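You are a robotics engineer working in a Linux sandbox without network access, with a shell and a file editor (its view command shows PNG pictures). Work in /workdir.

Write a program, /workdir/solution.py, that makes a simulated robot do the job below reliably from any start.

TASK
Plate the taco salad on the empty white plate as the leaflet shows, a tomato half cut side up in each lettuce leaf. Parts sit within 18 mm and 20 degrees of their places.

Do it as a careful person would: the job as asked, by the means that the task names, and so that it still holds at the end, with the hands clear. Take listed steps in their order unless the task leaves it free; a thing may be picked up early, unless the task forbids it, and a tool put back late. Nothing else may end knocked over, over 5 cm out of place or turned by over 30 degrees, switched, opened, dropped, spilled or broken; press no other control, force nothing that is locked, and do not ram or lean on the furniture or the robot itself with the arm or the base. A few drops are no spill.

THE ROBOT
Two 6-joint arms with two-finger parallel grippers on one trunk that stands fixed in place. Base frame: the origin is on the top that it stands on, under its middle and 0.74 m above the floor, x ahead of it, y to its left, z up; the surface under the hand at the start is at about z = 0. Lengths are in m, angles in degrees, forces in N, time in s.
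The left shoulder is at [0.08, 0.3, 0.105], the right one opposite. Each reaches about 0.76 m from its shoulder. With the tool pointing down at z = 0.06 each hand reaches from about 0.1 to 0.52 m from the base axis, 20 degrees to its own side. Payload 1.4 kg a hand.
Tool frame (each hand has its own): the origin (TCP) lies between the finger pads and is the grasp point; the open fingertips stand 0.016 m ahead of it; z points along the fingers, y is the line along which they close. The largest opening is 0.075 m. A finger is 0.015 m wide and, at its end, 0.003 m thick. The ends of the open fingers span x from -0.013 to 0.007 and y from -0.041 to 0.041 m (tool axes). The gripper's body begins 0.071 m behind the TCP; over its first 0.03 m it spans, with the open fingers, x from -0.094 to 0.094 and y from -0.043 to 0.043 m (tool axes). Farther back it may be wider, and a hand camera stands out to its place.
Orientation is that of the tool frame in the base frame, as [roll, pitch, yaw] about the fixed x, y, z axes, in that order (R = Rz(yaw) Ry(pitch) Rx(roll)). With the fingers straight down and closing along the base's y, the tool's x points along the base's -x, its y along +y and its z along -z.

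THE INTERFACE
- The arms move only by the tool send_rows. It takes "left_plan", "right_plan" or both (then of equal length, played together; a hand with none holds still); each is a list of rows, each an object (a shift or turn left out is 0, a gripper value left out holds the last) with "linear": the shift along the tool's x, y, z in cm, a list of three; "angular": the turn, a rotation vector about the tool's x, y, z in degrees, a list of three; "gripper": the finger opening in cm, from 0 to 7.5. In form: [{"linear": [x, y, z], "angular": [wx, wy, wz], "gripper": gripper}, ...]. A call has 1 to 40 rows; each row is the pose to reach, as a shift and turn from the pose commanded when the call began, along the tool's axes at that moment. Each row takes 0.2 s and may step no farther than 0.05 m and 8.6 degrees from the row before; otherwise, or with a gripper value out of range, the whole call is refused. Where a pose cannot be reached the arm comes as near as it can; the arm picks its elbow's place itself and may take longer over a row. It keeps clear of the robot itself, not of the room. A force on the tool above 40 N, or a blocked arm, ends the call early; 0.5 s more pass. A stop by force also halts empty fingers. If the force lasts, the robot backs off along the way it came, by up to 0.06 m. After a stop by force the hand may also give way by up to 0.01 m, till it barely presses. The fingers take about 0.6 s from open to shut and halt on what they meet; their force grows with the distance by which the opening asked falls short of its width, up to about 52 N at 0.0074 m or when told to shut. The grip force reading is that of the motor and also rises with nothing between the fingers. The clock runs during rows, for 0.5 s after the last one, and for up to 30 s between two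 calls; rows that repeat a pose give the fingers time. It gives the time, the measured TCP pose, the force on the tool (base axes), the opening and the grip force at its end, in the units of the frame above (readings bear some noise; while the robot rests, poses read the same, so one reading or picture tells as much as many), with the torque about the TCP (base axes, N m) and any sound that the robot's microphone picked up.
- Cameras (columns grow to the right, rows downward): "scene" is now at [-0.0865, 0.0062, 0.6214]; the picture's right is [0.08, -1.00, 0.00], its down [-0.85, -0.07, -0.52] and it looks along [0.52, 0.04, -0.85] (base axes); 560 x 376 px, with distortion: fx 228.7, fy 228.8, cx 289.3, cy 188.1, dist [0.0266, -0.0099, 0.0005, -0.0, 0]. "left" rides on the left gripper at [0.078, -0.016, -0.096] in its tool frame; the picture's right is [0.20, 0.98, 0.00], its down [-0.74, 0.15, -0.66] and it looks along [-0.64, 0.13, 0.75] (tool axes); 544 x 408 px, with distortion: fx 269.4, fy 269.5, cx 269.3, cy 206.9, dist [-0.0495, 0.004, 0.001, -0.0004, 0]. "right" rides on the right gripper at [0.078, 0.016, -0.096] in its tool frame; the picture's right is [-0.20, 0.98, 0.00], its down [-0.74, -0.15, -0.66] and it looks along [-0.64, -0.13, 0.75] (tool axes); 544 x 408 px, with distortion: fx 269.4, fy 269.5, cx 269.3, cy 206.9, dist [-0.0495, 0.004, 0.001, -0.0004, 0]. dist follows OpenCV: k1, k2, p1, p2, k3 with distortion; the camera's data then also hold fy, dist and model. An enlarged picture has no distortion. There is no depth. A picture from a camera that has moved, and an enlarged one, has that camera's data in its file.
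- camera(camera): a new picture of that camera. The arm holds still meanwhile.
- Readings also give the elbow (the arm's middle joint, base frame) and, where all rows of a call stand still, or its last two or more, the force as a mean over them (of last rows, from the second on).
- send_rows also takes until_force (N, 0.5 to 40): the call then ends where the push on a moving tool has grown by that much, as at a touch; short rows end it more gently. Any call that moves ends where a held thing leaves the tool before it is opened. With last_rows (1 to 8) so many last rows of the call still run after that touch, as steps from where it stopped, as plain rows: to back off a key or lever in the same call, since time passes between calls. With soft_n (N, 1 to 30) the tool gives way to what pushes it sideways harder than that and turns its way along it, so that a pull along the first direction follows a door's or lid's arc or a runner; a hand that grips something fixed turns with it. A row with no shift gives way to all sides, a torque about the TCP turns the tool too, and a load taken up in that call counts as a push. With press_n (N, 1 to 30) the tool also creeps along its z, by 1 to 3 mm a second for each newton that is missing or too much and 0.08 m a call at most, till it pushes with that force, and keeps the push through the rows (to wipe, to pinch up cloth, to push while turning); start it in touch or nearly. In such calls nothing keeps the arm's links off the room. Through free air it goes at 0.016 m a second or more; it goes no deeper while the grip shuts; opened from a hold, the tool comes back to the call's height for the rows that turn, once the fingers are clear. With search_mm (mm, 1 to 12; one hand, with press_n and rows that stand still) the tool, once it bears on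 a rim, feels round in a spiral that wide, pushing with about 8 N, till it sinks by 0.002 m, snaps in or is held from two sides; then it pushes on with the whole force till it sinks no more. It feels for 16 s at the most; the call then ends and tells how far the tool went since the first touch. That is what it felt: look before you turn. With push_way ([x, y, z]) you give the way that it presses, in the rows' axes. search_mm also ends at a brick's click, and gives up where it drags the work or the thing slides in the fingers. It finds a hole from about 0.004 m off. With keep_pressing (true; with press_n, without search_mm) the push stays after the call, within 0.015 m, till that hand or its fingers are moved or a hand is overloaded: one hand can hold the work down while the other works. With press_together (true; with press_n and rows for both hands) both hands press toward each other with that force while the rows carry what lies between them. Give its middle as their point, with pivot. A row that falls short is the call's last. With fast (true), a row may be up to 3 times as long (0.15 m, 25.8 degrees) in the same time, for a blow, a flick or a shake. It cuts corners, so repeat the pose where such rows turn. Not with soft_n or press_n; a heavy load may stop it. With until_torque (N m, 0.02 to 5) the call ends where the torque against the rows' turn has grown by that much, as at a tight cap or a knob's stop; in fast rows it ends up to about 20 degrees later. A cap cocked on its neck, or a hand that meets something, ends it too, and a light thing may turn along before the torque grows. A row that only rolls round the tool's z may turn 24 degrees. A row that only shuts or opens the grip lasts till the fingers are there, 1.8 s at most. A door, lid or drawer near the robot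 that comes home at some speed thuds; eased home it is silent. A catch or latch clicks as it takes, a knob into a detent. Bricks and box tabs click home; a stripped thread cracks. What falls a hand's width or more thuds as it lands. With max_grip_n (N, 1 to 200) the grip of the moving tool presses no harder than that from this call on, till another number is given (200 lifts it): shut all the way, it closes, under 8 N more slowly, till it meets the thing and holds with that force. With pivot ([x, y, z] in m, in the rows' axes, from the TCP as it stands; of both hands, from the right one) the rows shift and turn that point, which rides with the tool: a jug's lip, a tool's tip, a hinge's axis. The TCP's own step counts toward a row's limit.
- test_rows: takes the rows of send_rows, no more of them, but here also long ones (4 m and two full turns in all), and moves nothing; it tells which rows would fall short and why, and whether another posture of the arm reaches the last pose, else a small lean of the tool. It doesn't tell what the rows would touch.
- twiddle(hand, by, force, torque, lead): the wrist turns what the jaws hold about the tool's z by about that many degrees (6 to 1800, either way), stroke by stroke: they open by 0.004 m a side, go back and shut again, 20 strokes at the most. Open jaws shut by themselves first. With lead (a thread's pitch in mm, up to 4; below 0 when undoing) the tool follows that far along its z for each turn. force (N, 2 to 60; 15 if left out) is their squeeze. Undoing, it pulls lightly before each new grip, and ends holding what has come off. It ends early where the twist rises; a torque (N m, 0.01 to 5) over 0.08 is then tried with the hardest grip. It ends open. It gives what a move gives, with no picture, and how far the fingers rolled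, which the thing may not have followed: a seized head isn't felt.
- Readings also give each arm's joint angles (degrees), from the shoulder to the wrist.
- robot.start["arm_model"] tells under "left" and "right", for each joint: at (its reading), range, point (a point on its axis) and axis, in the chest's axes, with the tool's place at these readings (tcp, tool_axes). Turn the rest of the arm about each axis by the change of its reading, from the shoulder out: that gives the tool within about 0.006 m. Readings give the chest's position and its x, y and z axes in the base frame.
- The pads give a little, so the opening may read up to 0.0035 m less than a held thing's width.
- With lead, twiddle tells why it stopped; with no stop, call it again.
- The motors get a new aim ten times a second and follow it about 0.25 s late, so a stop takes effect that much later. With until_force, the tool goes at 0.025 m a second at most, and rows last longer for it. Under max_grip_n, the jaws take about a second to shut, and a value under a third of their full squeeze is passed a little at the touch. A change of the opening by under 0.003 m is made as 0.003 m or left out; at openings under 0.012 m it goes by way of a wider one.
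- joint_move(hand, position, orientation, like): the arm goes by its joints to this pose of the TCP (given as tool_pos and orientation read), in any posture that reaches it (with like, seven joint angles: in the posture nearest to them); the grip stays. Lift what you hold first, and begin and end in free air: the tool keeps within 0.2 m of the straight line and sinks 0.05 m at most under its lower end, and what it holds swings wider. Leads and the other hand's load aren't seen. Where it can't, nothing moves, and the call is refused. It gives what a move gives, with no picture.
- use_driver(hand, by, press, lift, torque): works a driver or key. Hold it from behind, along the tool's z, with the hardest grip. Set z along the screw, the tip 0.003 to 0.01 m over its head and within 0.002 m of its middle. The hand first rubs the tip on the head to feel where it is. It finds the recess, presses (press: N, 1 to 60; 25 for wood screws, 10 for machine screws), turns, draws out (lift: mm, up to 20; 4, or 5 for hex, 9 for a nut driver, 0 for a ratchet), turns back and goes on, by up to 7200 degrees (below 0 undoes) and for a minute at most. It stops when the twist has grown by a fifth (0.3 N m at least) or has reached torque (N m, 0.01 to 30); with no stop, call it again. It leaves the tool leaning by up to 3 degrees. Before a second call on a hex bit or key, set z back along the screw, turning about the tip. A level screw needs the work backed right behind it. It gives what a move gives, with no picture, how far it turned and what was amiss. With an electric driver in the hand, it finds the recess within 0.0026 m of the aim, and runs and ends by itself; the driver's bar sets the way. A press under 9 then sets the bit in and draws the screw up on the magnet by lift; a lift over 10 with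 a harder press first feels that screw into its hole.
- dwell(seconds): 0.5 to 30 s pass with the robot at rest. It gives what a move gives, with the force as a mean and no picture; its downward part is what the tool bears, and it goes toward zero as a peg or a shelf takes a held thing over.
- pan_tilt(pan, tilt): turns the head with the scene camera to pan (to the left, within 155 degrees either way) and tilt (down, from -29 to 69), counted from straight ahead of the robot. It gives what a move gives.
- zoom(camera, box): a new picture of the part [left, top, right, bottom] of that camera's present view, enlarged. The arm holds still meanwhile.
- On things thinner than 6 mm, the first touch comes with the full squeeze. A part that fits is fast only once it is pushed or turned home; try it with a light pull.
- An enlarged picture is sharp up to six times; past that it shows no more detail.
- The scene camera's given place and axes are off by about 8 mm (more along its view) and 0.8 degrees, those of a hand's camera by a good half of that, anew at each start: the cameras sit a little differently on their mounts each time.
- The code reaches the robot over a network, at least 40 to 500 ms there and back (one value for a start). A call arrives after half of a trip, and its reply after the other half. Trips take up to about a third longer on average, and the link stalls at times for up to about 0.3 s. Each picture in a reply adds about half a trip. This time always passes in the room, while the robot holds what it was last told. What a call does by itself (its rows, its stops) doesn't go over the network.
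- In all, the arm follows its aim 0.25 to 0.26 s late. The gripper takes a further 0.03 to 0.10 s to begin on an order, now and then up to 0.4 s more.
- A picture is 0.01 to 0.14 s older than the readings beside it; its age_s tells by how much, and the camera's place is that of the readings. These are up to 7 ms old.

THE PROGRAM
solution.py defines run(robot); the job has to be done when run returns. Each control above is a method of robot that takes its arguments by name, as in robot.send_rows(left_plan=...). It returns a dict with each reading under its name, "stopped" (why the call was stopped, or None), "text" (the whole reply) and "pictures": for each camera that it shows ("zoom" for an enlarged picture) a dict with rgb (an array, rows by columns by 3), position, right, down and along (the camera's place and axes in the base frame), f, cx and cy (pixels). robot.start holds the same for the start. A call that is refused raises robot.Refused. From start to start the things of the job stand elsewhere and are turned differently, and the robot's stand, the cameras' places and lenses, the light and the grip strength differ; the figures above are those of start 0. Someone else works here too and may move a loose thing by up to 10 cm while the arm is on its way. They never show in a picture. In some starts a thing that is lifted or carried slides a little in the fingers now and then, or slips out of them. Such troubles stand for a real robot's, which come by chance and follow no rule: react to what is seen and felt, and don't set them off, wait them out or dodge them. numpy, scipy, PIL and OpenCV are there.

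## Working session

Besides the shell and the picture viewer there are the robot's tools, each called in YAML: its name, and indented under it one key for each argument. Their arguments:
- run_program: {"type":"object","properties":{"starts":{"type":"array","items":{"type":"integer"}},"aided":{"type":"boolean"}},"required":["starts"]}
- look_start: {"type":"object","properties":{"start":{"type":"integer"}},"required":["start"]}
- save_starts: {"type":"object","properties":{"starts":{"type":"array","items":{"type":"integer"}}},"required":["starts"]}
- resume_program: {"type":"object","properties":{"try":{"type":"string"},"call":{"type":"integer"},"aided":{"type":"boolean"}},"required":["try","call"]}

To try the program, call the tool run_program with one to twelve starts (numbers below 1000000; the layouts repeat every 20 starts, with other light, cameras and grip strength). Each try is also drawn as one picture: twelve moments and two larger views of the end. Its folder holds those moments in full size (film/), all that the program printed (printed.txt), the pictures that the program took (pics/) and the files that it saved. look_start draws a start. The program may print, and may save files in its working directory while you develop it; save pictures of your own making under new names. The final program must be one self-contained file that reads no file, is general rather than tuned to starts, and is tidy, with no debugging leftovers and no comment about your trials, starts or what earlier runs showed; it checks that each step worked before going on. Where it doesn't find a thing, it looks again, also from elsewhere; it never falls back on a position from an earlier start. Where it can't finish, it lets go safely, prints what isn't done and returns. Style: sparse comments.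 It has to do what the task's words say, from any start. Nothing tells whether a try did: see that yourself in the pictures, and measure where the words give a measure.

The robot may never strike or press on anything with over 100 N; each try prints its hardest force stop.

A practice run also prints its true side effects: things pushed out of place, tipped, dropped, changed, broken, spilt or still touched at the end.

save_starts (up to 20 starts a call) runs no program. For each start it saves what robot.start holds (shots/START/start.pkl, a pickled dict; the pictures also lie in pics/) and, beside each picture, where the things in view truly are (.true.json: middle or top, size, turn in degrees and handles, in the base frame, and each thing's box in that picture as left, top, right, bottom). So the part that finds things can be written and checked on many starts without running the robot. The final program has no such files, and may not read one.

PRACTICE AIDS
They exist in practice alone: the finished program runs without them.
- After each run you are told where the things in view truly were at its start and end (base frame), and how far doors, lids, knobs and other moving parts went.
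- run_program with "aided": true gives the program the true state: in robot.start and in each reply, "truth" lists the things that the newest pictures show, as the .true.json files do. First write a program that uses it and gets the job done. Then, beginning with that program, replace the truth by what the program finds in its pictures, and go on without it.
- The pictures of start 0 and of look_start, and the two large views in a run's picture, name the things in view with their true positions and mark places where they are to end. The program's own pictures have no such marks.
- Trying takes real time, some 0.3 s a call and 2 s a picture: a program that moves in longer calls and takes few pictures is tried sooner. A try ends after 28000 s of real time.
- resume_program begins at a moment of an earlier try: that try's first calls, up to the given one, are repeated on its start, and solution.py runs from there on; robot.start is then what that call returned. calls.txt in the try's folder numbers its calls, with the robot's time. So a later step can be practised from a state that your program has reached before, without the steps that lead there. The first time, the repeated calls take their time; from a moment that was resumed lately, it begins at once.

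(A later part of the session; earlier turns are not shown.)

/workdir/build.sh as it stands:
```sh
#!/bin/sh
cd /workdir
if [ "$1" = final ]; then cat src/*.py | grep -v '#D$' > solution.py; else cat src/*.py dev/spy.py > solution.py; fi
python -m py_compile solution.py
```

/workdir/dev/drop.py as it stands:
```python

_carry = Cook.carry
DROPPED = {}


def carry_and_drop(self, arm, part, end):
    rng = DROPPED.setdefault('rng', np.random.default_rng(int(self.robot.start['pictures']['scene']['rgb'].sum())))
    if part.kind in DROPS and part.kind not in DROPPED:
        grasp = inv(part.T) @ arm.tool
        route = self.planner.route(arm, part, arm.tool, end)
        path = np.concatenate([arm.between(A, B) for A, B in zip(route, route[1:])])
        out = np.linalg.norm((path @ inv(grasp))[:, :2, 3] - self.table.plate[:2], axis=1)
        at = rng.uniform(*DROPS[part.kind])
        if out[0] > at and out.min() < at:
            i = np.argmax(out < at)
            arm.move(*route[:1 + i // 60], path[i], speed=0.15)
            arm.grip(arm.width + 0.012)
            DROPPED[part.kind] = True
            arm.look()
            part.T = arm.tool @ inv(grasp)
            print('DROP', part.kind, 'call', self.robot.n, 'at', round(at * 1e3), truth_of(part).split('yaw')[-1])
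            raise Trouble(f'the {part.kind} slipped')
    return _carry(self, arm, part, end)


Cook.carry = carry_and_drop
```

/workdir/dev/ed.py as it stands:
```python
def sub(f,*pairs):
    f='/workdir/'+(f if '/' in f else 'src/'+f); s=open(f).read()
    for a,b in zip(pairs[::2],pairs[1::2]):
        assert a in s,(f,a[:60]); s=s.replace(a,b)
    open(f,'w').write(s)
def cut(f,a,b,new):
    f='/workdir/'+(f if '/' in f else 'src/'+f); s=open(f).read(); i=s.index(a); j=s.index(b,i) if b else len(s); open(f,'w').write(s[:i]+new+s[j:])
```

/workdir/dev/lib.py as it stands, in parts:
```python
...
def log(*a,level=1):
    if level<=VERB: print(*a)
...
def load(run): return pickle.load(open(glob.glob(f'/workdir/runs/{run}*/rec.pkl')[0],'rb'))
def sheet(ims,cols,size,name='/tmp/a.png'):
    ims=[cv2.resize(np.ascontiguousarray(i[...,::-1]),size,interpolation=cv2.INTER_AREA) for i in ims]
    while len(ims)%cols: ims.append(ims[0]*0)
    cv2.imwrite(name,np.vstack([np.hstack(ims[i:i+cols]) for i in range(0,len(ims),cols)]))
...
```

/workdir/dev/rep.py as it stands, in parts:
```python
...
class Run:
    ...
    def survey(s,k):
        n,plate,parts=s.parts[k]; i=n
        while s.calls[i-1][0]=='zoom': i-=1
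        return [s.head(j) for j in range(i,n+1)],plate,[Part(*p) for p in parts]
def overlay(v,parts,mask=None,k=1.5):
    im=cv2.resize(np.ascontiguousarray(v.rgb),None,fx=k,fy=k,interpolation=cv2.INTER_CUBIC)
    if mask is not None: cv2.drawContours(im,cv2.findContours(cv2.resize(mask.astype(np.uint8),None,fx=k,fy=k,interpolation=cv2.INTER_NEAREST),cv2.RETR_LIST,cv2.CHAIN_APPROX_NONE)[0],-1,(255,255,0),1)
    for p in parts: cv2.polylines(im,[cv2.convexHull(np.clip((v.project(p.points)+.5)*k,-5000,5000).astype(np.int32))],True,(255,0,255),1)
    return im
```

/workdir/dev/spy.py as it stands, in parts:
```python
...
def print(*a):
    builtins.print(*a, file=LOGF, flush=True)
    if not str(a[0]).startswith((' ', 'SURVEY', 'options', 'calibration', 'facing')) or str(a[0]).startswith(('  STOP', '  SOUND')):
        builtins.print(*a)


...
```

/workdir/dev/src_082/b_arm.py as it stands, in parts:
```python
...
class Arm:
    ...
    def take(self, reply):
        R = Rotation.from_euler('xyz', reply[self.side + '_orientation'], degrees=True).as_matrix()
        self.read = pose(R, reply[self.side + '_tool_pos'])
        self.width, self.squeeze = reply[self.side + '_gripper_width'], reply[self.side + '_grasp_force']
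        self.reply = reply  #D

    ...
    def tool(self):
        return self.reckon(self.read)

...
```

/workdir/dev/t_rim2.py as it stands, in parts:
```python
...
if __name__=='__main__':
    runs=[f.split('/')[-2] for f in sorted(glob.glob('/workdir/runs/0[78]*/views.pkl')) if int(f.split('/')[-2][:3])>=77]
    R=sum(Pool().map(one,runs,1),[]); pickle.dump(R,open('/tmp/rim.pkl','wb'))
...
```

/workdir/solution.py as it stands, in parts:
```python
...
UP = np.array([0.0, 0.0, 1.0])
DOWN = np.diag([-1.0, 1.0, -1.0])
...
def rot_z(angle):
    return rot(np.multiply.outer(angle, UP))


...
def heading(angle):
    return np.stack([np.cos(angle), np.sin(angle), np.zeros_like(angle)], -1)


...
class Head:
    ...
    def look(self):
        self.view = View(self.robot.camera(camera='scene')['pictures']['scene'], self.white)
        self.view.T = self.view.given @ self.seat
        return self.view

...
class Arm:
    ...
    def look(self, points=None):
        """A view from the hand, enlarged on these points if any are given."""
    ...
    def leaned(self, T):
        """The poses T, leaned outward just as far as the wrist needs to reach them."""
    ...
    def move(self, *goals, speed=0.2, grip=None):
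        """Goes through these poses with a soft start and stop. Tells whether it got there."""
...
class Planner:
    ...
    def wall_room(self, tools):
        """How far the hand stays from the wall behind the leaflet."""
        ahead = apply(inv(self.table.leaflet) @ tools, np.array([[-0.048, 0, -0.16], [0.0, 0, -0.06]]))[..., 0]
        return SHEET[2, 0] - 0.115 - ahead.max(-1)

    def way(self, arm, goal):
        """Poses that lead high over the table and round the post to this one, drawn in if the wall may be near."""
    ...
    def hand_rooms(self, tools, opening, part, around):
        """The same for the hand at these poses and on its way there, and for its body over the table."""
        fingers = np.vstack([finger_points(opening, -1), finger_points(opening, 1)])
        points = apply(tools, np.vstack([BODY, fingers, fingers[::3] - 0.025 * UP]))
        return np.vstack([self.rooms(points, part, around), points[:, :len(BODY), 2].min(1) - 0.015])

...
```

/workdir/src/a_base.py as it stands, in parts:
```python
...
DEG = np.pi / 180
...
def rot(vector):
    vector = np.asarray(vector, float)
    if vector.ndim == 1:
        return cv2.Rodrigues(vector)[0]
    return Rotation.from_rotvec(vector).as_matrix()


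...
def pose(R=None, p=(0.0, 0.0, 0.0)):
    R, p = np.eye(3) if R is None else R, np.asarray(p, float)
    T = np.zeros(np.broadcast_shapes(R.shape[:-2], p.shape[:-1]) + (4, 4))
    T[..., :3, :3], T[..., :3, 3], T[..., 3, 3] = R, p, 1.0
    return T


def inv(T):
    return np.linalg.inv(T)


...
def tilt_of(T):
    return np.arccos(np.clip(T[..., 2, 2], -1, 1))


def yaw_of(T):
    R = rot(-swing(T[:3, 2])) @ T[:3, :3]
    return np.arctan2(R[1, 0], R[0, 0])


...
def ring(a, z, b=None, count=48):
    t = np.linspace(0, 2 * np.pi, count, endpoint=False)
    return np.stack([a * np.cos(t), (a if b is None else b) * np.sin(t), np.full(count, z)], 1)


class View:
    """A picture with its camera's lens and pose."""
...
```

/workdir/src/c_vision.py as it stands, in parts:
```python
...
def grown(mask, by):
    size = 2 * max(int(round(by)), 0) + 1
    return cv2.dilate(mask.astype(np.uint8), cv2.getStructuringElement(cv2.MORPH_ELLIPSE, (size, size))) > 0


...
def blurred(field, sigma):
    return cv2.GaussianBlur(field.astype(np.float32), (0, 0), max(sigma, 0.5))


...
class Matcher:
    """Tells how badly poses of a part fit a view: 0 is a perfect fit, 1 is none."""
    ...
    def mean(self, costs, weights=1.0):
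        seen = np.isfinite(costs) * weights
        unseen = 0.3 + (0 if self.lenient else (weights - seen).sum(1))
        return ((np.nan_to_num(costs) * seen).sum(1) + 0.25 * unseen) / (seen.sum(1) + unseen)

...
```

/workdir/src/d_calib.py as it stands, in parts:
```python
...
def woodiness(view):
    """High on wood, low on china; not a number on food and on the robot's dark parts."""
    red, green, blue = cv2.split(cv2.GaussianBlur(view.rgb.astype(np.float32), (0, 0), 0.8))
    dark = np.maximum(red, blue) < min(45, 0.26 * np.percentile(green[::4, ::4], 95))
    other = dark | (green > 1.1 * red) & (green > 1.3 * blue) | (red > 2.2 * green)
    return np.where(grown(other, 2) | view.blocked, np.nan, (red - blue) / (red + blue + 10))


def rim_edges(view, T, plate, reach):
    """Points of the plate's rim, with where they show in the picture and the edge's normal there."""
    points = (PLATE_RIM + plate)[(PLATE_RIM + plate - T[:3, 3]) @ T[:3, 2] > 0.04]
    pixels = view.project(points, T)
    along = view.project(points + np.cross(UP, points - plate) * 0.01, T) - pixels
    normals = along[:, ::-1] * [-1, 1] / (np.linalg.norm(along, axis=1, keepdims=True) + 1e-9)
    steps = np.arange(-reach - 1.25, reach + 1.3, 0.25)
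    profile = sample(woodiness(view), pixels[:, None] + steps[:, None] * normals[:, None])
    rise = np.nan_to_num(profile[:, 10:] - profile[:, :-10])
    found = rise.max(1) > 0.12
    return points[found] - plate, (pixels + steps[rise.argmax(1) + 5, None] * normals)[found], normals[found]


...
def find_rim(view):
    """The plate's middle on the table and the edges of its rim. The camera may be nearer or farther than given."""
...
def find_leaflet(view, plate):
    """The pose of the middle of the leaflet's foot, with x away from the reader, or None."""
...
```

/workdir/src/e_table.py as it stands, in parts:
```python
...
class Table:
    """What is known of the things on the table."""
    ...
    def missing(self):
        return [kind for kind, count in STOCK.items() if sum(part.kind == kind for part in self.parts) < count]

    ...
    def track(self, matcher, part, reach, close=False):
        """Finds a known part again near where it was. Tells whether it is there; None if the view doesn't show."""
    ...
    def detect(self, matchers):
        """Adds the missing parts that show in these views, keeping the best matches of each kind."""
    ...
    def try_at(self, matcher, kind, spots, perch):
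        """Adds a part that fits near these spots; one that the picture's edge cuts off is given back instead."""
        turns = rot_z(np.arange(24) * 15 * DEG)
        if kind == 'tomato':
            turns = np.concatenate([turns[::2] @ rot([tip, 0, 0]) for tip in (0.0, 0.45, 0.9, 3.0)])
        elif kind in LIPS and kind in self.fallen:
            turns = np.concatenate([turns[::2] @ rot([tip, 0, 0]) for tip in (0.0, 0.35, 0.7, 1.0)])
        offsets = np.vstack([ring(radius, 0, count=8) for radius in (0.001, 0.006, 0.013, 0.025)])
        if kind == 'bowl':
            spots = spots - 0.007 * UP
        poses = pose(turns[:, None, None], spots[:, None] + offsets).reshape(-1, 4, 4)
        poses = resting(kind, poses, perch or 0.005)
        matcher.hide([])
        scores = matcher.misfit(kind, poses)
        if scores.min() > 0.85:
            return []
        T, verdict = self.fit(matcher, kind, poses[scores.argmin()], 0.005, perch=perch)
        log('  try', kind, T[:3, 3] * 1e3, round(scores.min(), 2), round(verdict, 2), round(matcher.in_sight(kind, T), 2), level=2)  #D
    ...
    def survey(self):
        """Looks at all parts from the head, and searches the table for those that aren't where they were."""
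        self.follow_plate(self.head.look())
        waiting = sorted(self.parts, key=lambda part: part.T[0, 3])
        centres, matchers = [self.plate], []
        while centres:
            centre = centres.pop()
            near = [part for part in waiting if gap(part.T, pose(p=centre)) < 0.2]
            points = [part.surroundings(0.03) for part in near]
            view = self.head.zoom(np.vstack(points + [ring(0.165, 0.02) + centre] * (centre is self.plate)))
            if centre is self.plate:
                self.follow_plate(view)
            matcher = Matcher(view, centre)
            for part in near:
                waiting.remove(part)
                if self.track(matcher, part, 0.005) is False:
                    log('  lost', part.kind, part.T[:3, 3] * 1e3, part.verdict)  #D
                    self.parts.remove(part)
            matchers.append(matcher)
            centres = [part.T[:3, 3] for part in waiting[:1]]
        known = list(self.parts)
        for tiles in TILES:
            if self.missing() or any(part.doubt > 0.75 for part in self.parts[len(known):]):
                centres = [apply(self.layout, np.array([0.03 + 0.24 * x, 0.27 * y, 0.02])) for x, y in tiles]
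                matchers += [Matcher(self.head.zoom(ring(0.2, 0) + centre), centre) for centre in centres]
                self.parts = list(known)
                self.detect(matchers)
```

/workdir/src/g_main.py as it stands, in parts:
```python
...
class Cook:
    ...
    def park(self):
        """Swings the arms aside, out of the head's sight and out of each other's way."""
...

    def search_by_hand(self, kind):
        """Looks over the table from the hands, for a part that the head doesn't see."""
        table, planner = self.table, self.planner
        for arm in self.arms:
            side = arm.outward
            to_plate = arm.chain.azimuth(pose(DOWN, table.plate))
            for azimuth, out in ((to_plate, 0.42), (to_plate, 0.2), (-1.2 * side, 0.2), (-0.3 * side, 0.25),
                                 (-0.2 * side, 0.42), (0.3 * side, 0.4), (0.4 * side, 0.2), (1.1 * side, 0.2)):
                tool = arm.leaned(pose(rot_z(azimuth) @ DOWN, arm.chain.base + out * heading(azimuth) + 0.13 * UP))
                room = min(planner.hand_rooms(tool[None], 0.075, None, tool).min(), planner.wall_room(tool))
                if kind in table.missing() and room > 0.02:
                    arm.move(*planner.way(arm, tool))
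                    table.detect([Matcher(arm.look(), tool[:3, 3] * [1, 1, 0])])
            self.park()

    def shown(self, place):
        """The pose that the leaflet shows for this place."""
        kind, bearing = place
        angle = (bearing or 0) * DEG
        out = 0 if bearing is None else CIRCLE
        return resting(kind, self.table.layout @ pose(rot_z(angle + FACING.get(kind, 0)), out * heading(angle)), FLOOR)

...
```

save_starts:
  starts: [240,241,242,243,244,245,246,247,248,249,250,251,252,253,254,255,256,257,258,259]

```text
shots/240: start.pkl, pics/000_scene.true.json, pics/000_right.true.json, pics/000_left.true.json
shots/241: start.pkl, pics/000_scene.true.json, pics/000_right.true.json, pics/000_left.true.json
shots/242: start.pkl, pics/000_scene.true.json, pics/000_right.true.json, pics/000_left.true.json
shots/243: start.pkl, pics/000_scene.true.json, pics/000_right.true.json, pics/000_left.true.json
shots/244: start.pkl, pics/000_scene.true.json, pics/000_right.true.json, pics/000_left.true.json
shots/245: start.pkl, pics/000_scene.true.json, pics/000_right.true.json, pics/000_left.true.json
shots/246: start.pkl, pics/000_scene.true.json, pics/000_right.true.json, pics/000_left.true.json
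shots/247: start.pkl, pics/000_scene.true.json, pics/000_right.true.json, pics/000_left.true.json
shots/248: start.pkl, pics/000_scene.true.json, pics/000_right.true.json, pics/000_left.true.json
shots/249: start.pkl, pics/000_scene.true.json, pics/000_right.true.json, pics/000_left.true.json
shots/250: start.pkl, pics/000_scene.true.json, pics/000_right.true.json, pics/000_left.true.json
shots/251: start.pkl, pics/000_scene.true.json, pics/000_right.true.json, pics/000_left.true.json
shots/252: start.pkl, pics/000_scene.true.json, pics/000_right.true.json, pics/000_left.true.json
shots/253: start.pkl, pics/000_scene.true.json, pics/000_right.true.json, pics/000_left.true.json
shots/254: start.pkl, pics/000_scene.true.json, pics/000_right.true.json, pics/000_left.true.json
shots/255: start.pkl, pics/000_scene.true.json, pics/000_right.true.json, pics/000_left.true.json
shots/256: start.pkl, pics/000_scene.true.json, pics/000_right.true.json, pics/000_left.true.json
shots/257: start.pkl, pics/000_scene.true.json, pics/000_right.true.json, pics/000_left.true.json
shots/258: start.pkl, pics/000_scene.true.json, pics/000_right.true.json, pics/000_left.true.json
shots/259: start.pkl, pics/000_scene.true.json, pics/000_right.true.json, pics/000_left.true.json
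```

save_starts:
  starts: [260,261,262,263,264,265,266,267,268,269,270,271,272,273,274,275,276,277,278,279]

```text
shots/260: start.pkl, pics/000_scene.true.json, pics/000_right.true.json, pics/000_left.true.json
shots/261: start.pkl, pics/000_scene.true.json, pics/000_right.true.json, pics/000_left.true.json
shots/262: start.pkl, pics/000_scene.true.json, pics/000_right.true.json, pics/000_left.true.json
shots/263: start.pkl, pics/000_scene.true.json, pics/000_right.true.json, pics/000_left.true.json
shots/264: start.pkl, pics/000_scene.true.json, pics/000_right.true.json, pics/000_left.true.json
shots/265: start.pkl, pics/000_scene.true.json, pics/000_right.true.json, pics/000_left.true.json
shots/266: start.pkl, pics/000_scene.true.json, pics/000_right.true.json, pics/000_left.true.json
shots/267: start.pkl, pics/000_scene.true.json, pics/000_right.true.json, pics/000_left.true.json
shots/268: start.pkl, pics/000_scene.true.json, pics/000_right.true.json, pics/000_left.true.json
shots/269: start.pkl, pics/000_scene.true.json, pics/000_right.true.json, pics/000_left.true.json
shots/270: start.pkl, pics/000_scene.true.json, pics/000_right.true.json, pics/000_left.true.json
shots/271: start.pkl, pics/000_scene.true.json, pics/000_right.true.json, pics/000_left.true.json
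shots/272: start.pkl, pics/000_scene.true.json, pics/000_right.true.json, pics/000_left.true.json
shots/273: start.pkl, pics/000_scene.true.json, pics/000_right.true.json, pics/000_left.true.json
shots/274: start.pkl, pics/000_scene.true.json, pics/000_right.true.json, pics/000_left.true.json
shots/275: start.pkl, pics/000_scene.true.json, pics/000_right.true.json, pics/000_left.true.json
shots/276: start.pkl, pics/000_scene.true.json, pics/000_right.true.json, pics/000_left.true.json
shots/277: start.pkl, pics/000_scene.true.json, pics/000_right.true.json, pics/000_left.true.json
shots/278: start.pkl, pics/000_scene.true.json, pics/000_right.true.json, pics/000_left.true.json
shots/279: start.pkl, pics/000_scene.true.json, pics/000_right.true.json, pics/000_left.true.json
```

save_starts:
  starts: [280,281,282,283,284,285,286,287,288,289,290,291,292,293,294,295,296,297,298,299]

```text
shots/280: start.pkl, pics/000_scene.true.json, pics/000_right.true.json, pics/000_left.true.json
shots/281: start.pkl, pics/000_scene.true.json, pics/000_right.true.json, pics/000_left.true.json
shots/282: start.pkl, pics/000_scene.true.json, pics/000_right.true.json, pics/000_left.true.json
shots/283: start.pkl, pics/000_scene.true.json, pics/000_right.true.json, pics/000_left.true.json
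shots/284: start.pkl, pics/000_scene.true.json, pics/000_right.true.json, pics/000_left.true.json
shots/285: start.pkl, pics/000_scene.true.json, pics/000_right.true.json, pics/000_left.true.json
shots/286: start.pkl, pics/000_scene.true.json, pics/000_right.true.json, pics/000_left.true.json
shots/287: start.pkl, pics/000_scene.true.json, pics/000_right.true.json, pics/000_left.true.json
shots/288: start.pkl, pics/000_scene.true.json, pics/000_right.true.json, pics/000_left.true.json
shots/289: start.pkl, pics/000_scene.true.json, pics/000_right.true.json, pics/000_left.true.json
shots/290: start.pkl, pics/000_scene.true.json, pics/000_right.true.json, pics/000_left.true.json
shots/291: start.pkl, pics/000_scene.true.json, pics/000_right.true.json, pics/000_left.true.json
shots/292: start.pkl, pics/000_scene.true.json, pics/000_right.true.json, pics/000_left.true.json
shots/293: start.pkl, pics/000_scene.true.json, pics/000_right.true.json, pics/000_left.true.json
shots/294: start.pkl, pics/000_scene.true.json, pics/000_right.true.json, pics/000_left.true.json
shots/295: start.pkl, pics/000_scene.true.json, pics/000_right.true.json, pics/000_left.true.json
shots/296: start.pkl, pics/000_scene.true.json, pics/000_right.true.json, pics/000_left.true.json
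shots/297: start.pkl, pics/000_scene.true.json, pics/000_right.true.json, pics/000_left.true.json
shots/298: start.pkl, pics/000_scene.true.json, pics/000_right.true.json, pics/000_left.true.json
shots/299: start.pkl, pics/000_scene.true.json, pics/000_right.true.json, pics/000_left.true.json
```

```bash
cd /workdir/dev; cat > t_cams.py <<'E'
from lib import *
R=[]
for d in sorted(glob.glob('/workdir/shots/*'),key=lambda s:int(s.split('/')[-1])):
    s=int(d.split('/')[-1]); st=pickle.load(open(d+'/start.pkl','rb'))
    for c,p in st['pictures'].items():
        im=p['rgb'].astype(np.float32); g=im.mean(2); noise=np.median(np.abs(g-cv2.medianBlur(g,3))[g>60]+0)+np.mean(np.minimum(np.abs(g-cv2.blur(g,(3,3))),4)[g>60])
        sharp=np.percentile(np.abs(cv2.Laplacian(g,-1)),99.7)/g.mean()
        R.append((s,c,np.log(im.reshape(-1,3).mean(0)),noise,sharp,(im.max(2)>=254).mean()))
rows=[]
for s,c,m,n,sh,cl in R:
    same=[r for r in R if r[1]==c and r[0]%20==s%20]; d=m-np.median([r[2] for r in same],0)
    rows.append([d[1]-d[0],d[1]-d[2],d[2]-d[0],d.mean(),n,np.log(sh/np.median([r[4] for r in same])),cl])
A=np.array(rows)
for j,name in enumerate(['g/r','g/b','b/r','bright','noise','sharp','clip']):
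    o=np.argsort(A[:,j]); f=lambda I:' '.join(f'{R[i][0]}{R[i][1][0]}:{A[i,j]:.2f}' for i in I)
    print(name,'sd %.3f'%A[:,j].std(),'|',f(o[:6]),'|',f(o[-6:]))
E
python t_cams.py
```

```text
g/r sd 0.046 | 227l:-0.40 228s:-0.14 221l:-0.11 231s:-0.11 233r:-0.10 221r:-0.10 | 14l:0.09 242l:0.09 287l:0.10 237l:0.11 261s:0.12 267l:0.17
g/b sd 0.069 | 14l:-0.23 261s:-0.20 282l:-0.19 14r:-0.19 249l:-0.15 202l:-0.15 | 7r:0.16 227s:0.16 213l:0.16 291l:0.21 7l:0.21 227l:0.50
b/r sd 0.105 | 227l:-0.90 291l:-0.27 228s:-0.27 213l:-0.24 227s:-0.22 225l:-0.21 | 267l:0.19 249l:0.22 14r:0.26 282l:0.26 14l:0.32 261s:0.32
bright sd 0.123 | 226r:-0.49 4r:-0.31 228l:-0.30 234s:-0.30 275r:-0.30 244r:-0.29 | 14l:0.27 255l:0.29 224l:0.30 278s:0.31 255s:0.32 288r:0.33
noise sd 0.508 | 225r:0.67 292r:0.69 205l:0.75 237l:0.75 262l:0.78 286l:0.80 | 211s:2.80 236s:2.85 222s:2.86 255s:2.88 202s:2.88 271s:2.92
sharp sd 0.359 | 225r:-1.02 291r:-0.91 286l:-0.88 211l:-0.87 205l:-0.86 237l:-0.86 | 289l:0.81 299l:0.81 269l:0.82 274l:0.94 232r:1.02 267l:1.03
clip sd 0.012 | 242r:0.00 246s:0.00 246l:0.00 247r:0.00 247l:0.00 248r:0.00 | 288l:0.05 287l:0.06 211r:0.08 255l:0.10 288r:0.11 248l:0.11
```

```bash
cd /workdir/dev; python - <<'E'
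from lib import *
ims=[]
for s,c in ((227,'left'),(228,'scene'),(261,'scene'),(267,'left'),(226,'right'),(288,'right'),(248,'left'),(291,'left'),(234,'scene'),(255,'scene'),(225,'right'),(282,'left')):
    im=pickle.load(open(f'/workdir/shots/{s}/start.pkl','rb'))['pictures'][c]['rgb'].copy(); cv2.putText(im,f'{s}{c}',(5,25),0,.9,(255,0,255),2); ims.append(im)
sheet(ims,4,(340,250))
E
```

```text
(no output)
```

View /tmp/a.png

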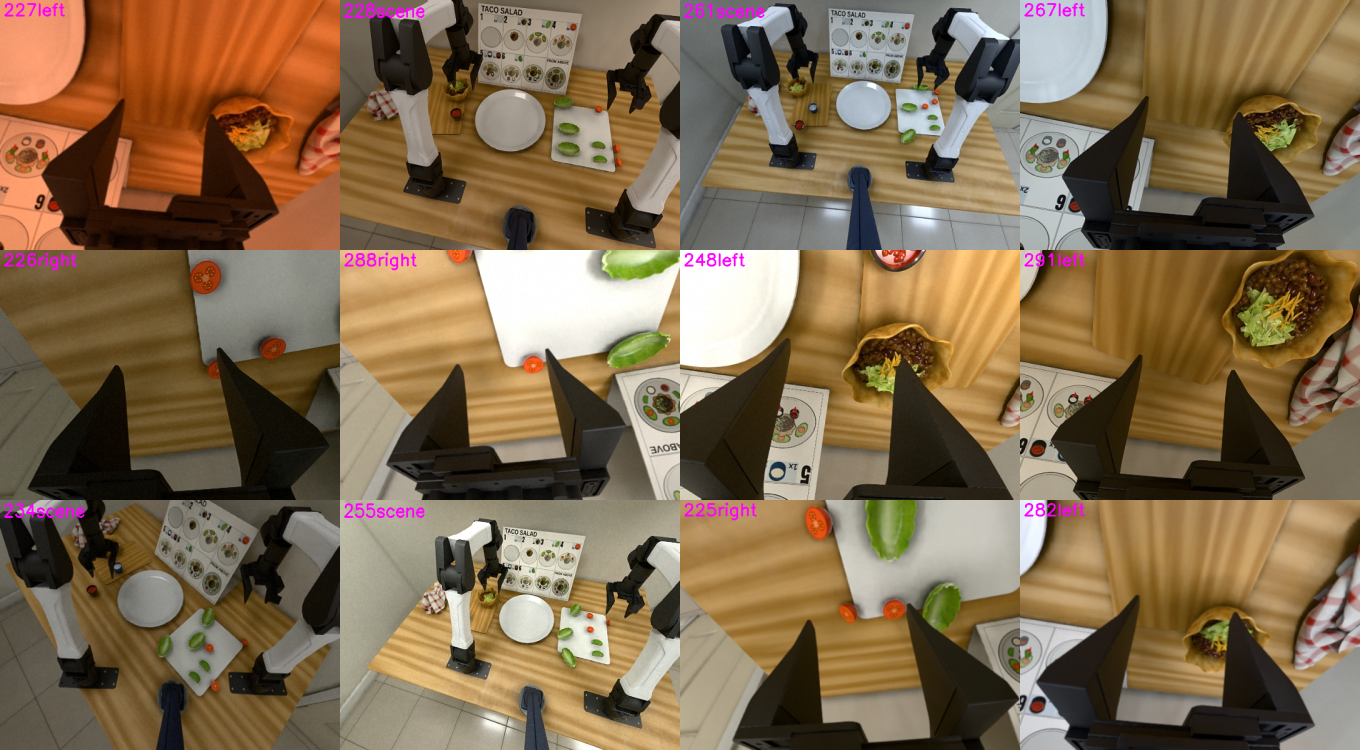

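```bash
cd /workdir/dev; cat > e.py <<'E'
from ed import *
cut('d_calib.py','''    red, green, blue = cv2.split(cv2.GaussianBlur(view.rgb.astype(np.float32), (0, 0), 0.8))
    dark =''','\n\ndef rim_edges',
'''    white = view.white
    if white is None:
        white = np.median(view.rgb[view.rgb[..., 2] >= np.percentile(view.rgb[..., 2], 92)], 0)
    red, green, blue = cv2.split(blurred(view.rgb, 0.8) / white.astype(np.float32))
    other = (np.maximum(red, blue) < 0.24) | (green > 1.12 * red) & (green > 1.2 * blue) | (red > 2.1 * green)
    return np.where(grown(other, 2) | view.blocked, np.nan, (red - blue) / (red + blue + 0.06))
''')
sub('e_table.py',
"""for tip in (0.0, 0.35, 0.7, 1.0)])
""","""for tip in (0.0, 0.35, 0.7, 1.0)])
        elif kind == 'bowl' and kind in self.fallen:
            turns = np.concatenate([turns, *(lean @ turns[::2] for lean in rot(ring(0.5, 0, count=8)))])
""")
E
python e.py; cat > t_rims.py <<'E'
from lib import *
out=[]
for d in sorted(glob.glob('/workdir/shots/*'),key=lambda s:int(s.split('/')[-1])):
    st=pickle.load(open(d+'/start.pkl','rb')); import json
    pl=np.array(json.load(open(d+'/pics/000_scene.true.json'))['things'][0]['centre'])
    v=View(st['pictures']['scene']); p,e=find_rim(v)
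    if p is None: print(d,'none'); continue
    out.append((np.linalg.norm((p-pl)[:2])*1e3,len(e[0]),int(d.split('/')[-1]),find_leaflet(v,p) is not None))
A=np.array(out); print(len(A),np.percentile(A[:,0],[50,90,100]),np.percentile(A[:,1],[0,10,50]),'no leaflet',A[A[:,3]==0,2])
E
time OMP_NUM_THREADS=2 python t_rims.py
sed -i 's/^VAR=.*/VAR=[(1,.002,3)]/' t_rim2.py; sed -i "s/int(f.split('\/')\[-2\]\[:3\])>=77/77<=int(f.split('\/')[-2][:3])<=83/" t_rim2.py; OMP_NUM_THREADS=1 python t_rim2.py
```

```text
120 [10.3 18.6 30. ] [129.  132.9 144. ] no leaflet []
527
none [ 3.1  6.1 11.1 48.1] [ 1.3  3.7  6.3 20.6]
(1, 0.002, 3) ok 520 refuse 3 xy [ 2.7  5.3  9.8 12.8] z [ 1.1  2.8  4.7 19.2]
real	0m57.884s
user	0m43.443s
sys	0m16.580s
```

```bash
cd /workdir/dev; cat > t_x.py <<'E'
import lib,time
from rep import *
R=Run('086_start133'); lib.VERB=2
vs,plate,parts=R.survey(1)
t=Table(None); t.leaflet,t.facing,t.plate,t.parts=R.leaflet,R.facing,plate,parts
t.fallen={'bowl':pose(p=[.36,.29,.05])}
class H:
    def zoom(s,points): print('would zoom'); return vs[1]
t.head=H()
t0=time.time(); t.detect([Matcher(v,plate) for v in vs[1:]]); print(time.time()-t0,t.missing())
n0=R.parts[1][0]; ims=[]
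for i,(n,k,rep) in enumerate(R.calls[n0:R.parts[2][0]],n0):
    for a in R.arms:
        if a.side+'_tool_pos' in rep: a.take(rep)
        if n=='camera' and k['camera']==a.side:
            v=View(rep['pictures'][a.side],a.white); v.T,v.height_doubt=a.tool@a.seat@inv(a.read)@v.given,.005
            t.parts=[p for p in t.parts if p.kind!='bowl']; t.detect([Matcher(v,a.tool[:3,3]*[1,1,0])]); b=[p for p in t.parts if p.kind=='bowl']
            print(i,a.side,[(p.T[:3,3]*1e3,round(tilt_of(p.T)/DEG),round(yaw_of(p.T)/DEG),p.doubt) for p in b]); ims.append(overlay(v,b,k=1))
sheet(ims[:8],4,(360,270))
E
python t_x.py 2>&1 | cut -c1-140 | head -60
```

```text
0.4535682201385498 ['bowl']
85 left []
88 left []
91 left []
94 left []
97 left []
  try bowl [398.6 253.1  42. ] 0.25 1.54 0.75
  try bowl [378.6 249.8  55.6] 0.28 1.51 0.69
  try bowl [343.4 269.4  71.2] 0.3 1.67 0.78
100 left []
```

View /tmp/a.png

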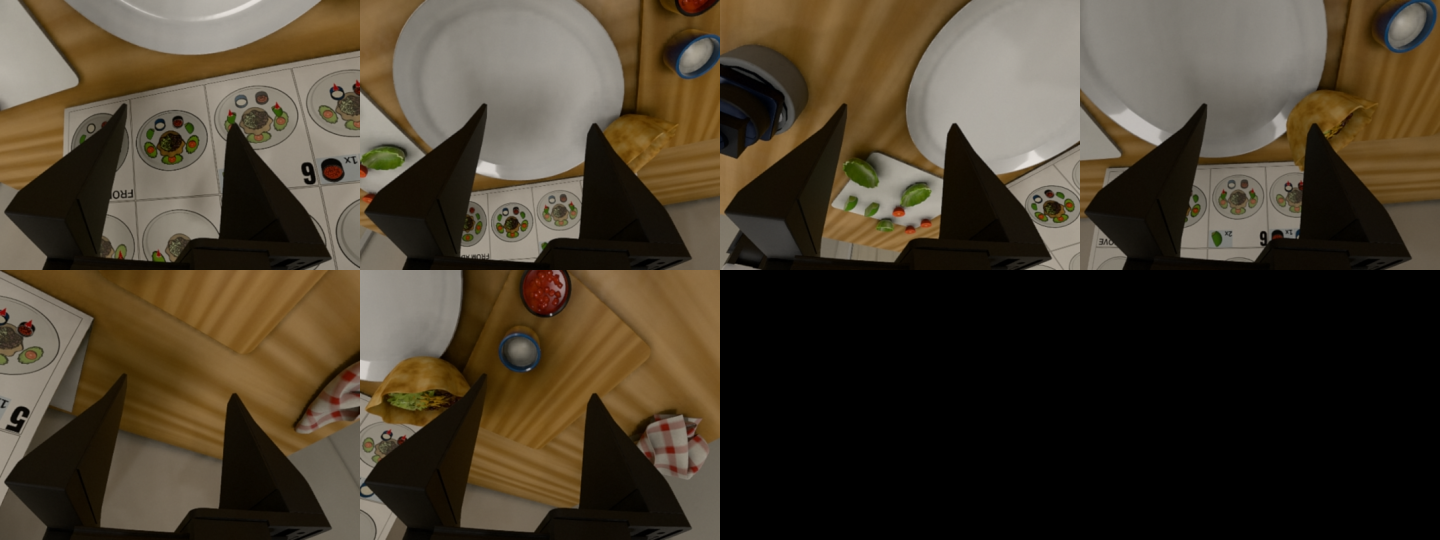

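```bash
cd /workdir/dev; cat > e.py <<'E'
from ed import *
cut('g_main.py','    def search_by_hand(self, kind):','    def shown(self, place):',
'''    def lookouts(self, arm, kind):
        """Tool poses to search from: round the spot where such a part has fallen, then all over the table."""
        side, base = arm.outward, arm.chain.base
        to_plate = arm.chain.azimuth(pose(DOWN, self.table.plate))
        stands = [(to_plate, 0.42, 0), (to_plate, 0.2, 0), (-1.2 * side, 0.2, 0), (-0.3 * side, 0.25, 0),
                  (-0.2 * side, 0.42, 0), (0.3 * side, 0.4, 0), (0.4 * side, 0.2, 0), (1.1 * side, 0.2, 0)]
        if kind in self.table.fallen:
            x, y, _ = self.table.fallen[kind][:3, 3] - base
            stands[:0] = [(np.arctan2(y, x), np.hypot(x, y), roll) for roll in (0, 1.7, -1.7)]
        return [arm.leaned(pose(rot_z(azimuth + roll) @ DOWN, base + out * heading(azimuth) + 0.13 * UP))
                for azimuth, out, roll in stands if 0.15 < out < 0.45]

    def search_by_hand(self, kind):
        """Looks over the table from the hands, for a part that the head doesn't see."""
        table, planner = self.table, self.planner
        for arm in self.arms:
            for tool in self.lookouts(arm, kind):
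                room = min(planner.hand_rooms(tool[None], 0.075, None, tool).min(), planner.wall_room(tool))
                if kind in table.missing() and room > 0.02:
                    arm.move(*planner.way(arm, tool))
                    table.detect([Matcher(arm.look(), tool[:3, 3] * [1, 1, 0])])
            self.park()

''')
sub('e_table.py',"if self.track(matcher, part, 0.005) is False:","if self.track(matcher, part, 0.005) is False and not part.fell:")
E
python e.py; cd ..; ./build.sh; (cat dev/drop.py; echo "DROPS={'bowl':(0.06,0.22)}") >> solution.py; python -m py_compile solution.py; awk 'length>120 && !/#D$/' src/*.py
```

```text
(no output)
```

run_program:
  starts: [133,227,288,226]
  aided: true

```text
start 133: the program ran to its end; ended at 838 s after 536 calls; force stops 0; side effects: none; picture: runs/092_start133/film.png
truly, at the start (base frame, m): serving plate middle [0.286, 0.154, 0.012], turned -92.0 degrees; filled tortilla bowl middle [0.443, 0.448, 0.033], turned -85.0 degrees; salsa pot middle [0.198, 0.358, 0.022], turned 83.0 degrees; sour cream pot middle [0.262, 0.369, 0.022], turned -84.0 degrees; lettuce leaf middle [0.174, -0.079, 0.018], turned 151.0 degrees; vine tomato half middle [0.414, -0.194, 0.015], turned 105.0 degrees; lettuce leaf middle [0.3, -0.09, 0.018], turned -91.0 degrees; vine tomato half middle [0.404, -0.252, 0.015], turned 6.0 degrees; lettuce leaf middle [0.33, -0.266, 0.016], turned 106.0 degrees; vine tomato half middle [0.315, -0.175, 0.015], turned -90.0 degrees; lime wedge middle [0.261, -0.205, 0.019], turned -90.0 degrees; lime wedge middle [0.206, -0.205, 0.019], turned -84.0 degrees; prep board middle [0.305, 0.418, 0.004], turned -90.0 degrees; prep board middle [0.3, -0.145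, 0.004], turned -90.0 degrees; plating leaflet middle [0.565, 0.116, 0.133], turned -93.0 degrees; checked tea towel middle [0.317, 0.685, 0.024], its own corners [[0.354, 0.634, 0.001], [0.196, 0.702, 0.001], [0.243, 0.618, 0.001], [0.503, 0.749, 0.001]], 17% lying open
truly, at the end (base frame, m): serving plate middle [0.286, 0.154, 0.012], turned -92.0 degrees; filled tortilla bowl middle [0.284, 0.158, 0.033], turned -88.0 degrees; salsa pot middle [0.202, 0.192, 0.021], turned -6.0 degrees; sour cream pot middle [0.204, 0.115, 0.021], turned 113.0 degrees; lettuce leaf middle [0.381, 0.157, 0.017], turned 93.0 degrees; vine tomato half middle [0.383, 0.155, 0.017], turned 61.0 degrees; lettuce leaf middle [0.324, 0.071, 0.017], turned 24.0 degrees; vine tomato half middle [0.32, 0.24, 0.017], turned -99.0 degrees; lettuce leaf middle [0.318, 0.238, 0.017], turned -21.0 degrees; vine tomato half middle [0.322, 0.071, 0.017], turned 161.0 degrees; lime wedge middle [0.246, 0.073, 0.018], turned 157.0 degrees; lime wedge middle [0.243, 0.239, 0.018], turned 26.0 degrees; checked tea towel middle [0.317, 0.685, 0.024], its own corners [[0.354, 0.634, 0.001], [0.196, 0.702, 0.001], [0.243, 0.618, 0.001], [0.503, 0.749, 0.001]], 17% lying open; prep board middle [0.305, 0.418, 0.004], turned -90.0 degrees
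DROP bowl call 61 at 140  -34 ttilt 33 z 0.04
the bowl slipped; looking again
  STOP 111 stopped in row 1 (left hand): the held thing left the tool; the commanded pose is now the measured one
the lime is not where it was; looking again
The taco salad is plated.
FINAL tries {('bowl', None): 4.0, ('lime', -115): 1.4} cpu 70
SCORE bow4/2 lea5/3 lea2/1 lea4/2 tom6 tom2 tom2 sou2 sal1 lim5/1 lim2/2

start 227: the program ran to its end; ended at 894 s after 532 calls; force stops 0; side effects: none; picture: runs/092_start227/film.png
truly, at the start (base frame, m): serving plate middle [0.341, 0.055, 0.012], turned -85.0 degrees; filled tortilla bowl middle [0.444, 0.404, 0.034], turned 55.0 degrees; salsa pot middle [0.171, 0.352, 0.015], turned -179.0 degrees; sour cream pot middle [0.246, 0.298, 0.022], turned 31.0 degrees; lettuce leaf middle [0.201, -0.167, 0.014], turned 138.0 degrees; vine tomato half middle [0.488, -0.364, 0.008], turned 77.0 degrees; lettuce leaf middle [0.312, -0.183, 0.018], turned 140.0 degrees; vine tomato half middle [0.378, -0.326, 0.015], turned 93.0 degrees; lettuce leaf middle [0.474, -0.245, 0.018], turned -156.0 degrees; vine tomato half middle [0.367, -0.273, 0.015], turned -90.0 degrees; lime wedge middle [0.313, -0.303, 0.019], turned -90.0 degrees; lime wedge middle [0.258, -0.303, 0.019], turned -84.0 degrees; prep board middle [0.36, 0.329, 0.004], turned -91.0 degrees; prep board middle [0.351, -0.243, 0.004], turned -90.0 degrees; checked tea towel middle [0.367, 0.585, 0.024], its own corners [[0.404, 0.534, 0.001], [0.246, 0.602, 0.001], [0.293, 0.518, 0.001], [0.553, 0.649, 0.001]], 17% lying open; plating leaflet middle [0.627, 0.04, 0.133], turned -93.0 degrees
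truly, at the end (base frame, m): serving plate middle [0.341, 0.055, 0.012], turned -85.0 degrees; filled tortilla bowl middle [0.343, 0.057, 0.033], turned -91.0 degrees; salsa pot middle [0.258, 0.092, 0.021], turned 48.0 degrees; sour cream pot middle [0.258, 0.02, 0.021], turned 174.0 degrees; lettuce leaf middle [0.434, 0.05, 0.017], turned 86.0 degrees; vine tomato half middle [0.379, 0.144, 0.017], turned 161.0 degrees; lettuce leaf middle [0.382, -0.03, 0.017], turned 24.0 degrees; vine tomato half middle [0.437, 0.051, 0.017], turned -165.0 degrees; lettuce leaf middle [0.379, 0.142, 0.017], turned -27.0 degrees; vine tomato half middle [0.38, -0.03, 0.017], turned -91.0 degrees; lime wedge middle [0.3, 0.137, 0.018], turned 27.0 degrees; lime wedge middle [0.303, -0.025, 0.018], turned 153.0 degrees; checked tea towel middle [0.367, 0.585, 0.024], its own corners [[0.404, 0.534, 0.001], [0.246, 0.602, 0.001], [0.293, 0.518, 0.001], [0.553, 0.649, 0.001]], 17% lying open
  STOP 54 stopped in row 5 (left hand): the held thing left the tool; the commanded pose is now the measured one
the fingers missed the bowl; looking again
DROP bowl call 81 at 157  -31 ttilt 30 z 0.041
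the bowl slipped; looking again
  STOP 119 stopped in row 1 (left hand): the held thing left the tool; the commanded pose is now the measured one
  STOP 120 stopped in row 2 (left hand): the held thing left the tool; the commanded pose is now the measured one
  STOP 155 stopped in row 1 (right hand): the held thing left the tool; the commanded pose is now the measured one
The taco salad is plated.
FINAL tries {('bowl', None): 5.0, ('leaf', 68): 1.4} cpu 71
SCORE bow3/-1 lea5/-4 lea5/-5 lea7/2 tom6 tom6 tom5 sou2 sal0 lim3/2 lim3/-2

start 288: the program ran to its end; ended at 1025 s after 665 calls; force stops 0; side effects: none; picture: runs/092_start288/film.png
truly, at the start (base frame, m): serving plate middle [0.36, 0.1, 0.012], turned -90.0 degrees; filled tortilla bowl middle [0.436, 0.359, 0.034], turned 9.0 degrees; salsa pot middle [0.325, 0.321, 0.022], turned 89.0 degrees; lettuce leaf middle [0.267, -0.14, 0.018], turned -86.0 degrees; vine tomato half middle [0.257, -0.319, 0.01], turned -175.0 degrees; lettuce leaf middle [0.35, -0.14, 0.018], turned -91.0 degrees; vine tomato half middle [0.309, -0.32, 0.01], turned 62.0 degrees; lettuce leaf middle [0.474, -0.115, 0.018], turned 109.0 degrees; vine tomato half middle [0.471, -0.266, 0.015], turned -54.0 degrees; lime wedge middle [0.311, -0.255, 0.019], turned -90.0 degrees; lime wedge middle [0.256, -0.255, 0.019], turned -84.0 degrees; prep board middle [0.366, 0.401, 0.004], turned -80.0 degrees; prep board middle [0.35, -0.195, 0.004], turned -90.0 degrees; plating leaflet middle [0.628, 0.086, 0.133], turned -89.0 degrees; checked tea towel middle [0.367, 0.635, 0.024], its own corners [[0.404, 0.584, 0.001], [0.246, 0.652, 0.001], [0.293, 0.568, 0.001], [0.553, 0.699, 0.001]], 17% lying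 open
truly, at the end (base frame, m): serving plate middle [0.36, 0.1, 0.012], turned -90.0 degrees; filled tortilla bowl middle [0.363, 0.096, 0.033], turned -88.0 degrees; salsa pot middle [0.273, 0.135, 0.021], turned 98.0 degrees; sour cream pot middle [0.277, 0.061, 0.021], turned 18.0 degrees; lettuce leaf middle [0.394, 0.188, 0.017], turned -22.0 degrees; vine tomato half middle [0.397, 0.19, 0.017], turned -70.0 degrees; lettuce leaf middle [0.453, 0.099, 0.017], turned -89.0 degrees; vine tomato half middle [0.451, 0.1, 0.017], turned 169.0 degrees; lettuce leaf middle [0.397, 0.014, 0.017], turned -159.0 degrees; vine tomato half middle [0.396, 0.013, 0.017], turned -26.0 degrees; lime wedge middle [0.324, 0.015, 0.018], turned 155.0 degrees; lime wedge middle [0.32, 0.184, 0.018], turned 26.0 degrees; checked tea towel middle [0.367, 0.635, 0.024], its own corners [[0.404, 0.584, 0.001], [0.246, 0.652, 0.001], [0.293, 0.568, 0.001], [0.553, 0.699, 0.001]], 17% lying open
DROP bowl call 57 at 169  -4 ttilt 25 z 0.038
the bowl slipped; looking again
the arm was stopped with the sour cream; looking again
the arm was stopped with the sour cream; looking again
the arm was stopped with the sour cream; looking again
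the arm was stopped with the sour cream; looking again
The taco salad is plated.
FINAL tries {('bowl', None): 4.0, ('leaf', -68): 1.4, ('sour cream', -156): 5.0} cpu 86
SCORE bow5/2 lea2/1 lea4/0 lea3/-1 tom0 tom6 tom3 sou2 sal4 lim2/1 lim4/0

start 226: the program ran to its end; ended at 805 s after 573 calls; force stops 0; side effects: none; picture: runs/092_start226/film.png
truly, at the start (base frame, m): serving plate middle [0.36, 0.15, 0.012], turned -90.0 degrees; filled tortilla bowl middle [0.431, 0.492, 0.034], turned 15.0 degrees; salsa pot middle [0.187, 0.357, 0.015], turned -104.0 degrees; sour cream pot middle [0.165, 0.431, 0.015], turned -22.0 degrees; lettuce leaf middle [0.225, -0.055, 0.018], turned 177.0 degrees; vine tomato half middle [0.358, -0.248, 0.015], turned 103.0 degrees; lettuce leaf middle [0.27, -0.129, 0.018], turned -17.0 degrees; vine tomato half middle [0.477, -0.241, 0.015], turned 153.0 degrees; lettuce leaf middle [0.438, -0.052, 0.018], turned -150.0 degrees; vine tomato half middle [0.459, -0.169, 0.015], turned -116.0 degrees; lime wedge middle [0.311, -0.205, 0.019], turned -90.0 degrees; lime wedge middle [0.256, -0.205, 0.019], turned -84.0 degrees; prep board middle [0.372, 0.444, 0.004], turned -86.0 degrees; prep board middle [0.35, -0.145, 0.004], turned -90.0 degrees; plating leaflet middle [0.623, 0.144, 0.133], turned -90.0 degrees; checked tea towel middle [0.367, 0.685, 0.024], its own corners [[0.404, 0.634, 0.001], [0.246, 0.702, 0.001], [0.293, 0.618, 0.001], [0.553, 0.749, 0.001]], 17% lying open
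truly, at the end (base frame, m): serving plate middle [0.36, 0.15, 0.012], turned -90.0 degrees; filled tortilla bowl middle [0.36, 0.152, 0.033], turned -87.0 degrees; salsa pot middle [0.273, 0.182, 0.021], turned -71.0 degrees; sour cream pot middle [0.278, 0.109, 0.021], turned 174.0 degrees; lettuce leaf middle [0.458, 0.151, 0.017], turned 92.0 degrees; vine tomato half middle [0.456, 0.152, 0.017], turned 119.0 degrees; lettuce leaf middle [0.395, 0.241, 0.017], turned 163.0 degrees; vine tomato half middle [0.394, 0.241, 0.017], turned 89.0 degrees; lettuce leaf middle [0.399, 0.064, 0.017], turned 23.0 degrees; vine tomato half middle [0.396, 0.062, 0.017], turned 166.0 degrees; lime wedge middle [0.326, 0.066, 0.018], turned 158.0 degrees; lime wedge middle [0.316, 0.231, 0.018], turned 28.0 degrees; checked tea towel middle [0.367, 0.685, 0.024], its own corners [[0.404, 0.634, 0.001], [0.246, 0.702, 0.001], [0.293, 0.618, 0.001], [0.553, 0.749, 0.001]], 17% lying open
DROP bowl call 74 at 74  -6 ttilt 0 z 0.033
the bowl slipped; looking again
The taco salad is plated.
FINAL tries {('bowl', None): 2.0} cpu 85
SCORE bow2/3 lea7/2 lea7/5 lea5/1 tom5 tom7 tom4 sou4 sal6 lim6/3 lim5/3
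```

```bash
cd /workdir; ls; wc -l src/*.py; cat build.sh; ls runs | tail -8
```

```text
__pycache__
build.sh
dev
pics
runs
shots
solution.py
src
start0
  216 src/a_base.py
  261 src/b_arm.py
  256 src/c_vision.py
  160 src/d_calib.py
  265 src/e_table.py
  236 src/f_plan.py
  463 src/g_main.py
 1857 total
#!/bin/sh
cd /workdir
if [ "$1" = final ]; then cat src/*.py | grep -v '#D$' > solution.py; else cat src/*.py dev/spy.py > solution.py; fi
python -m py_compile solution.py
086_start130
086_start131
086_start132
086_start133
092_start133
092_start226
092_start227
092_start288
```

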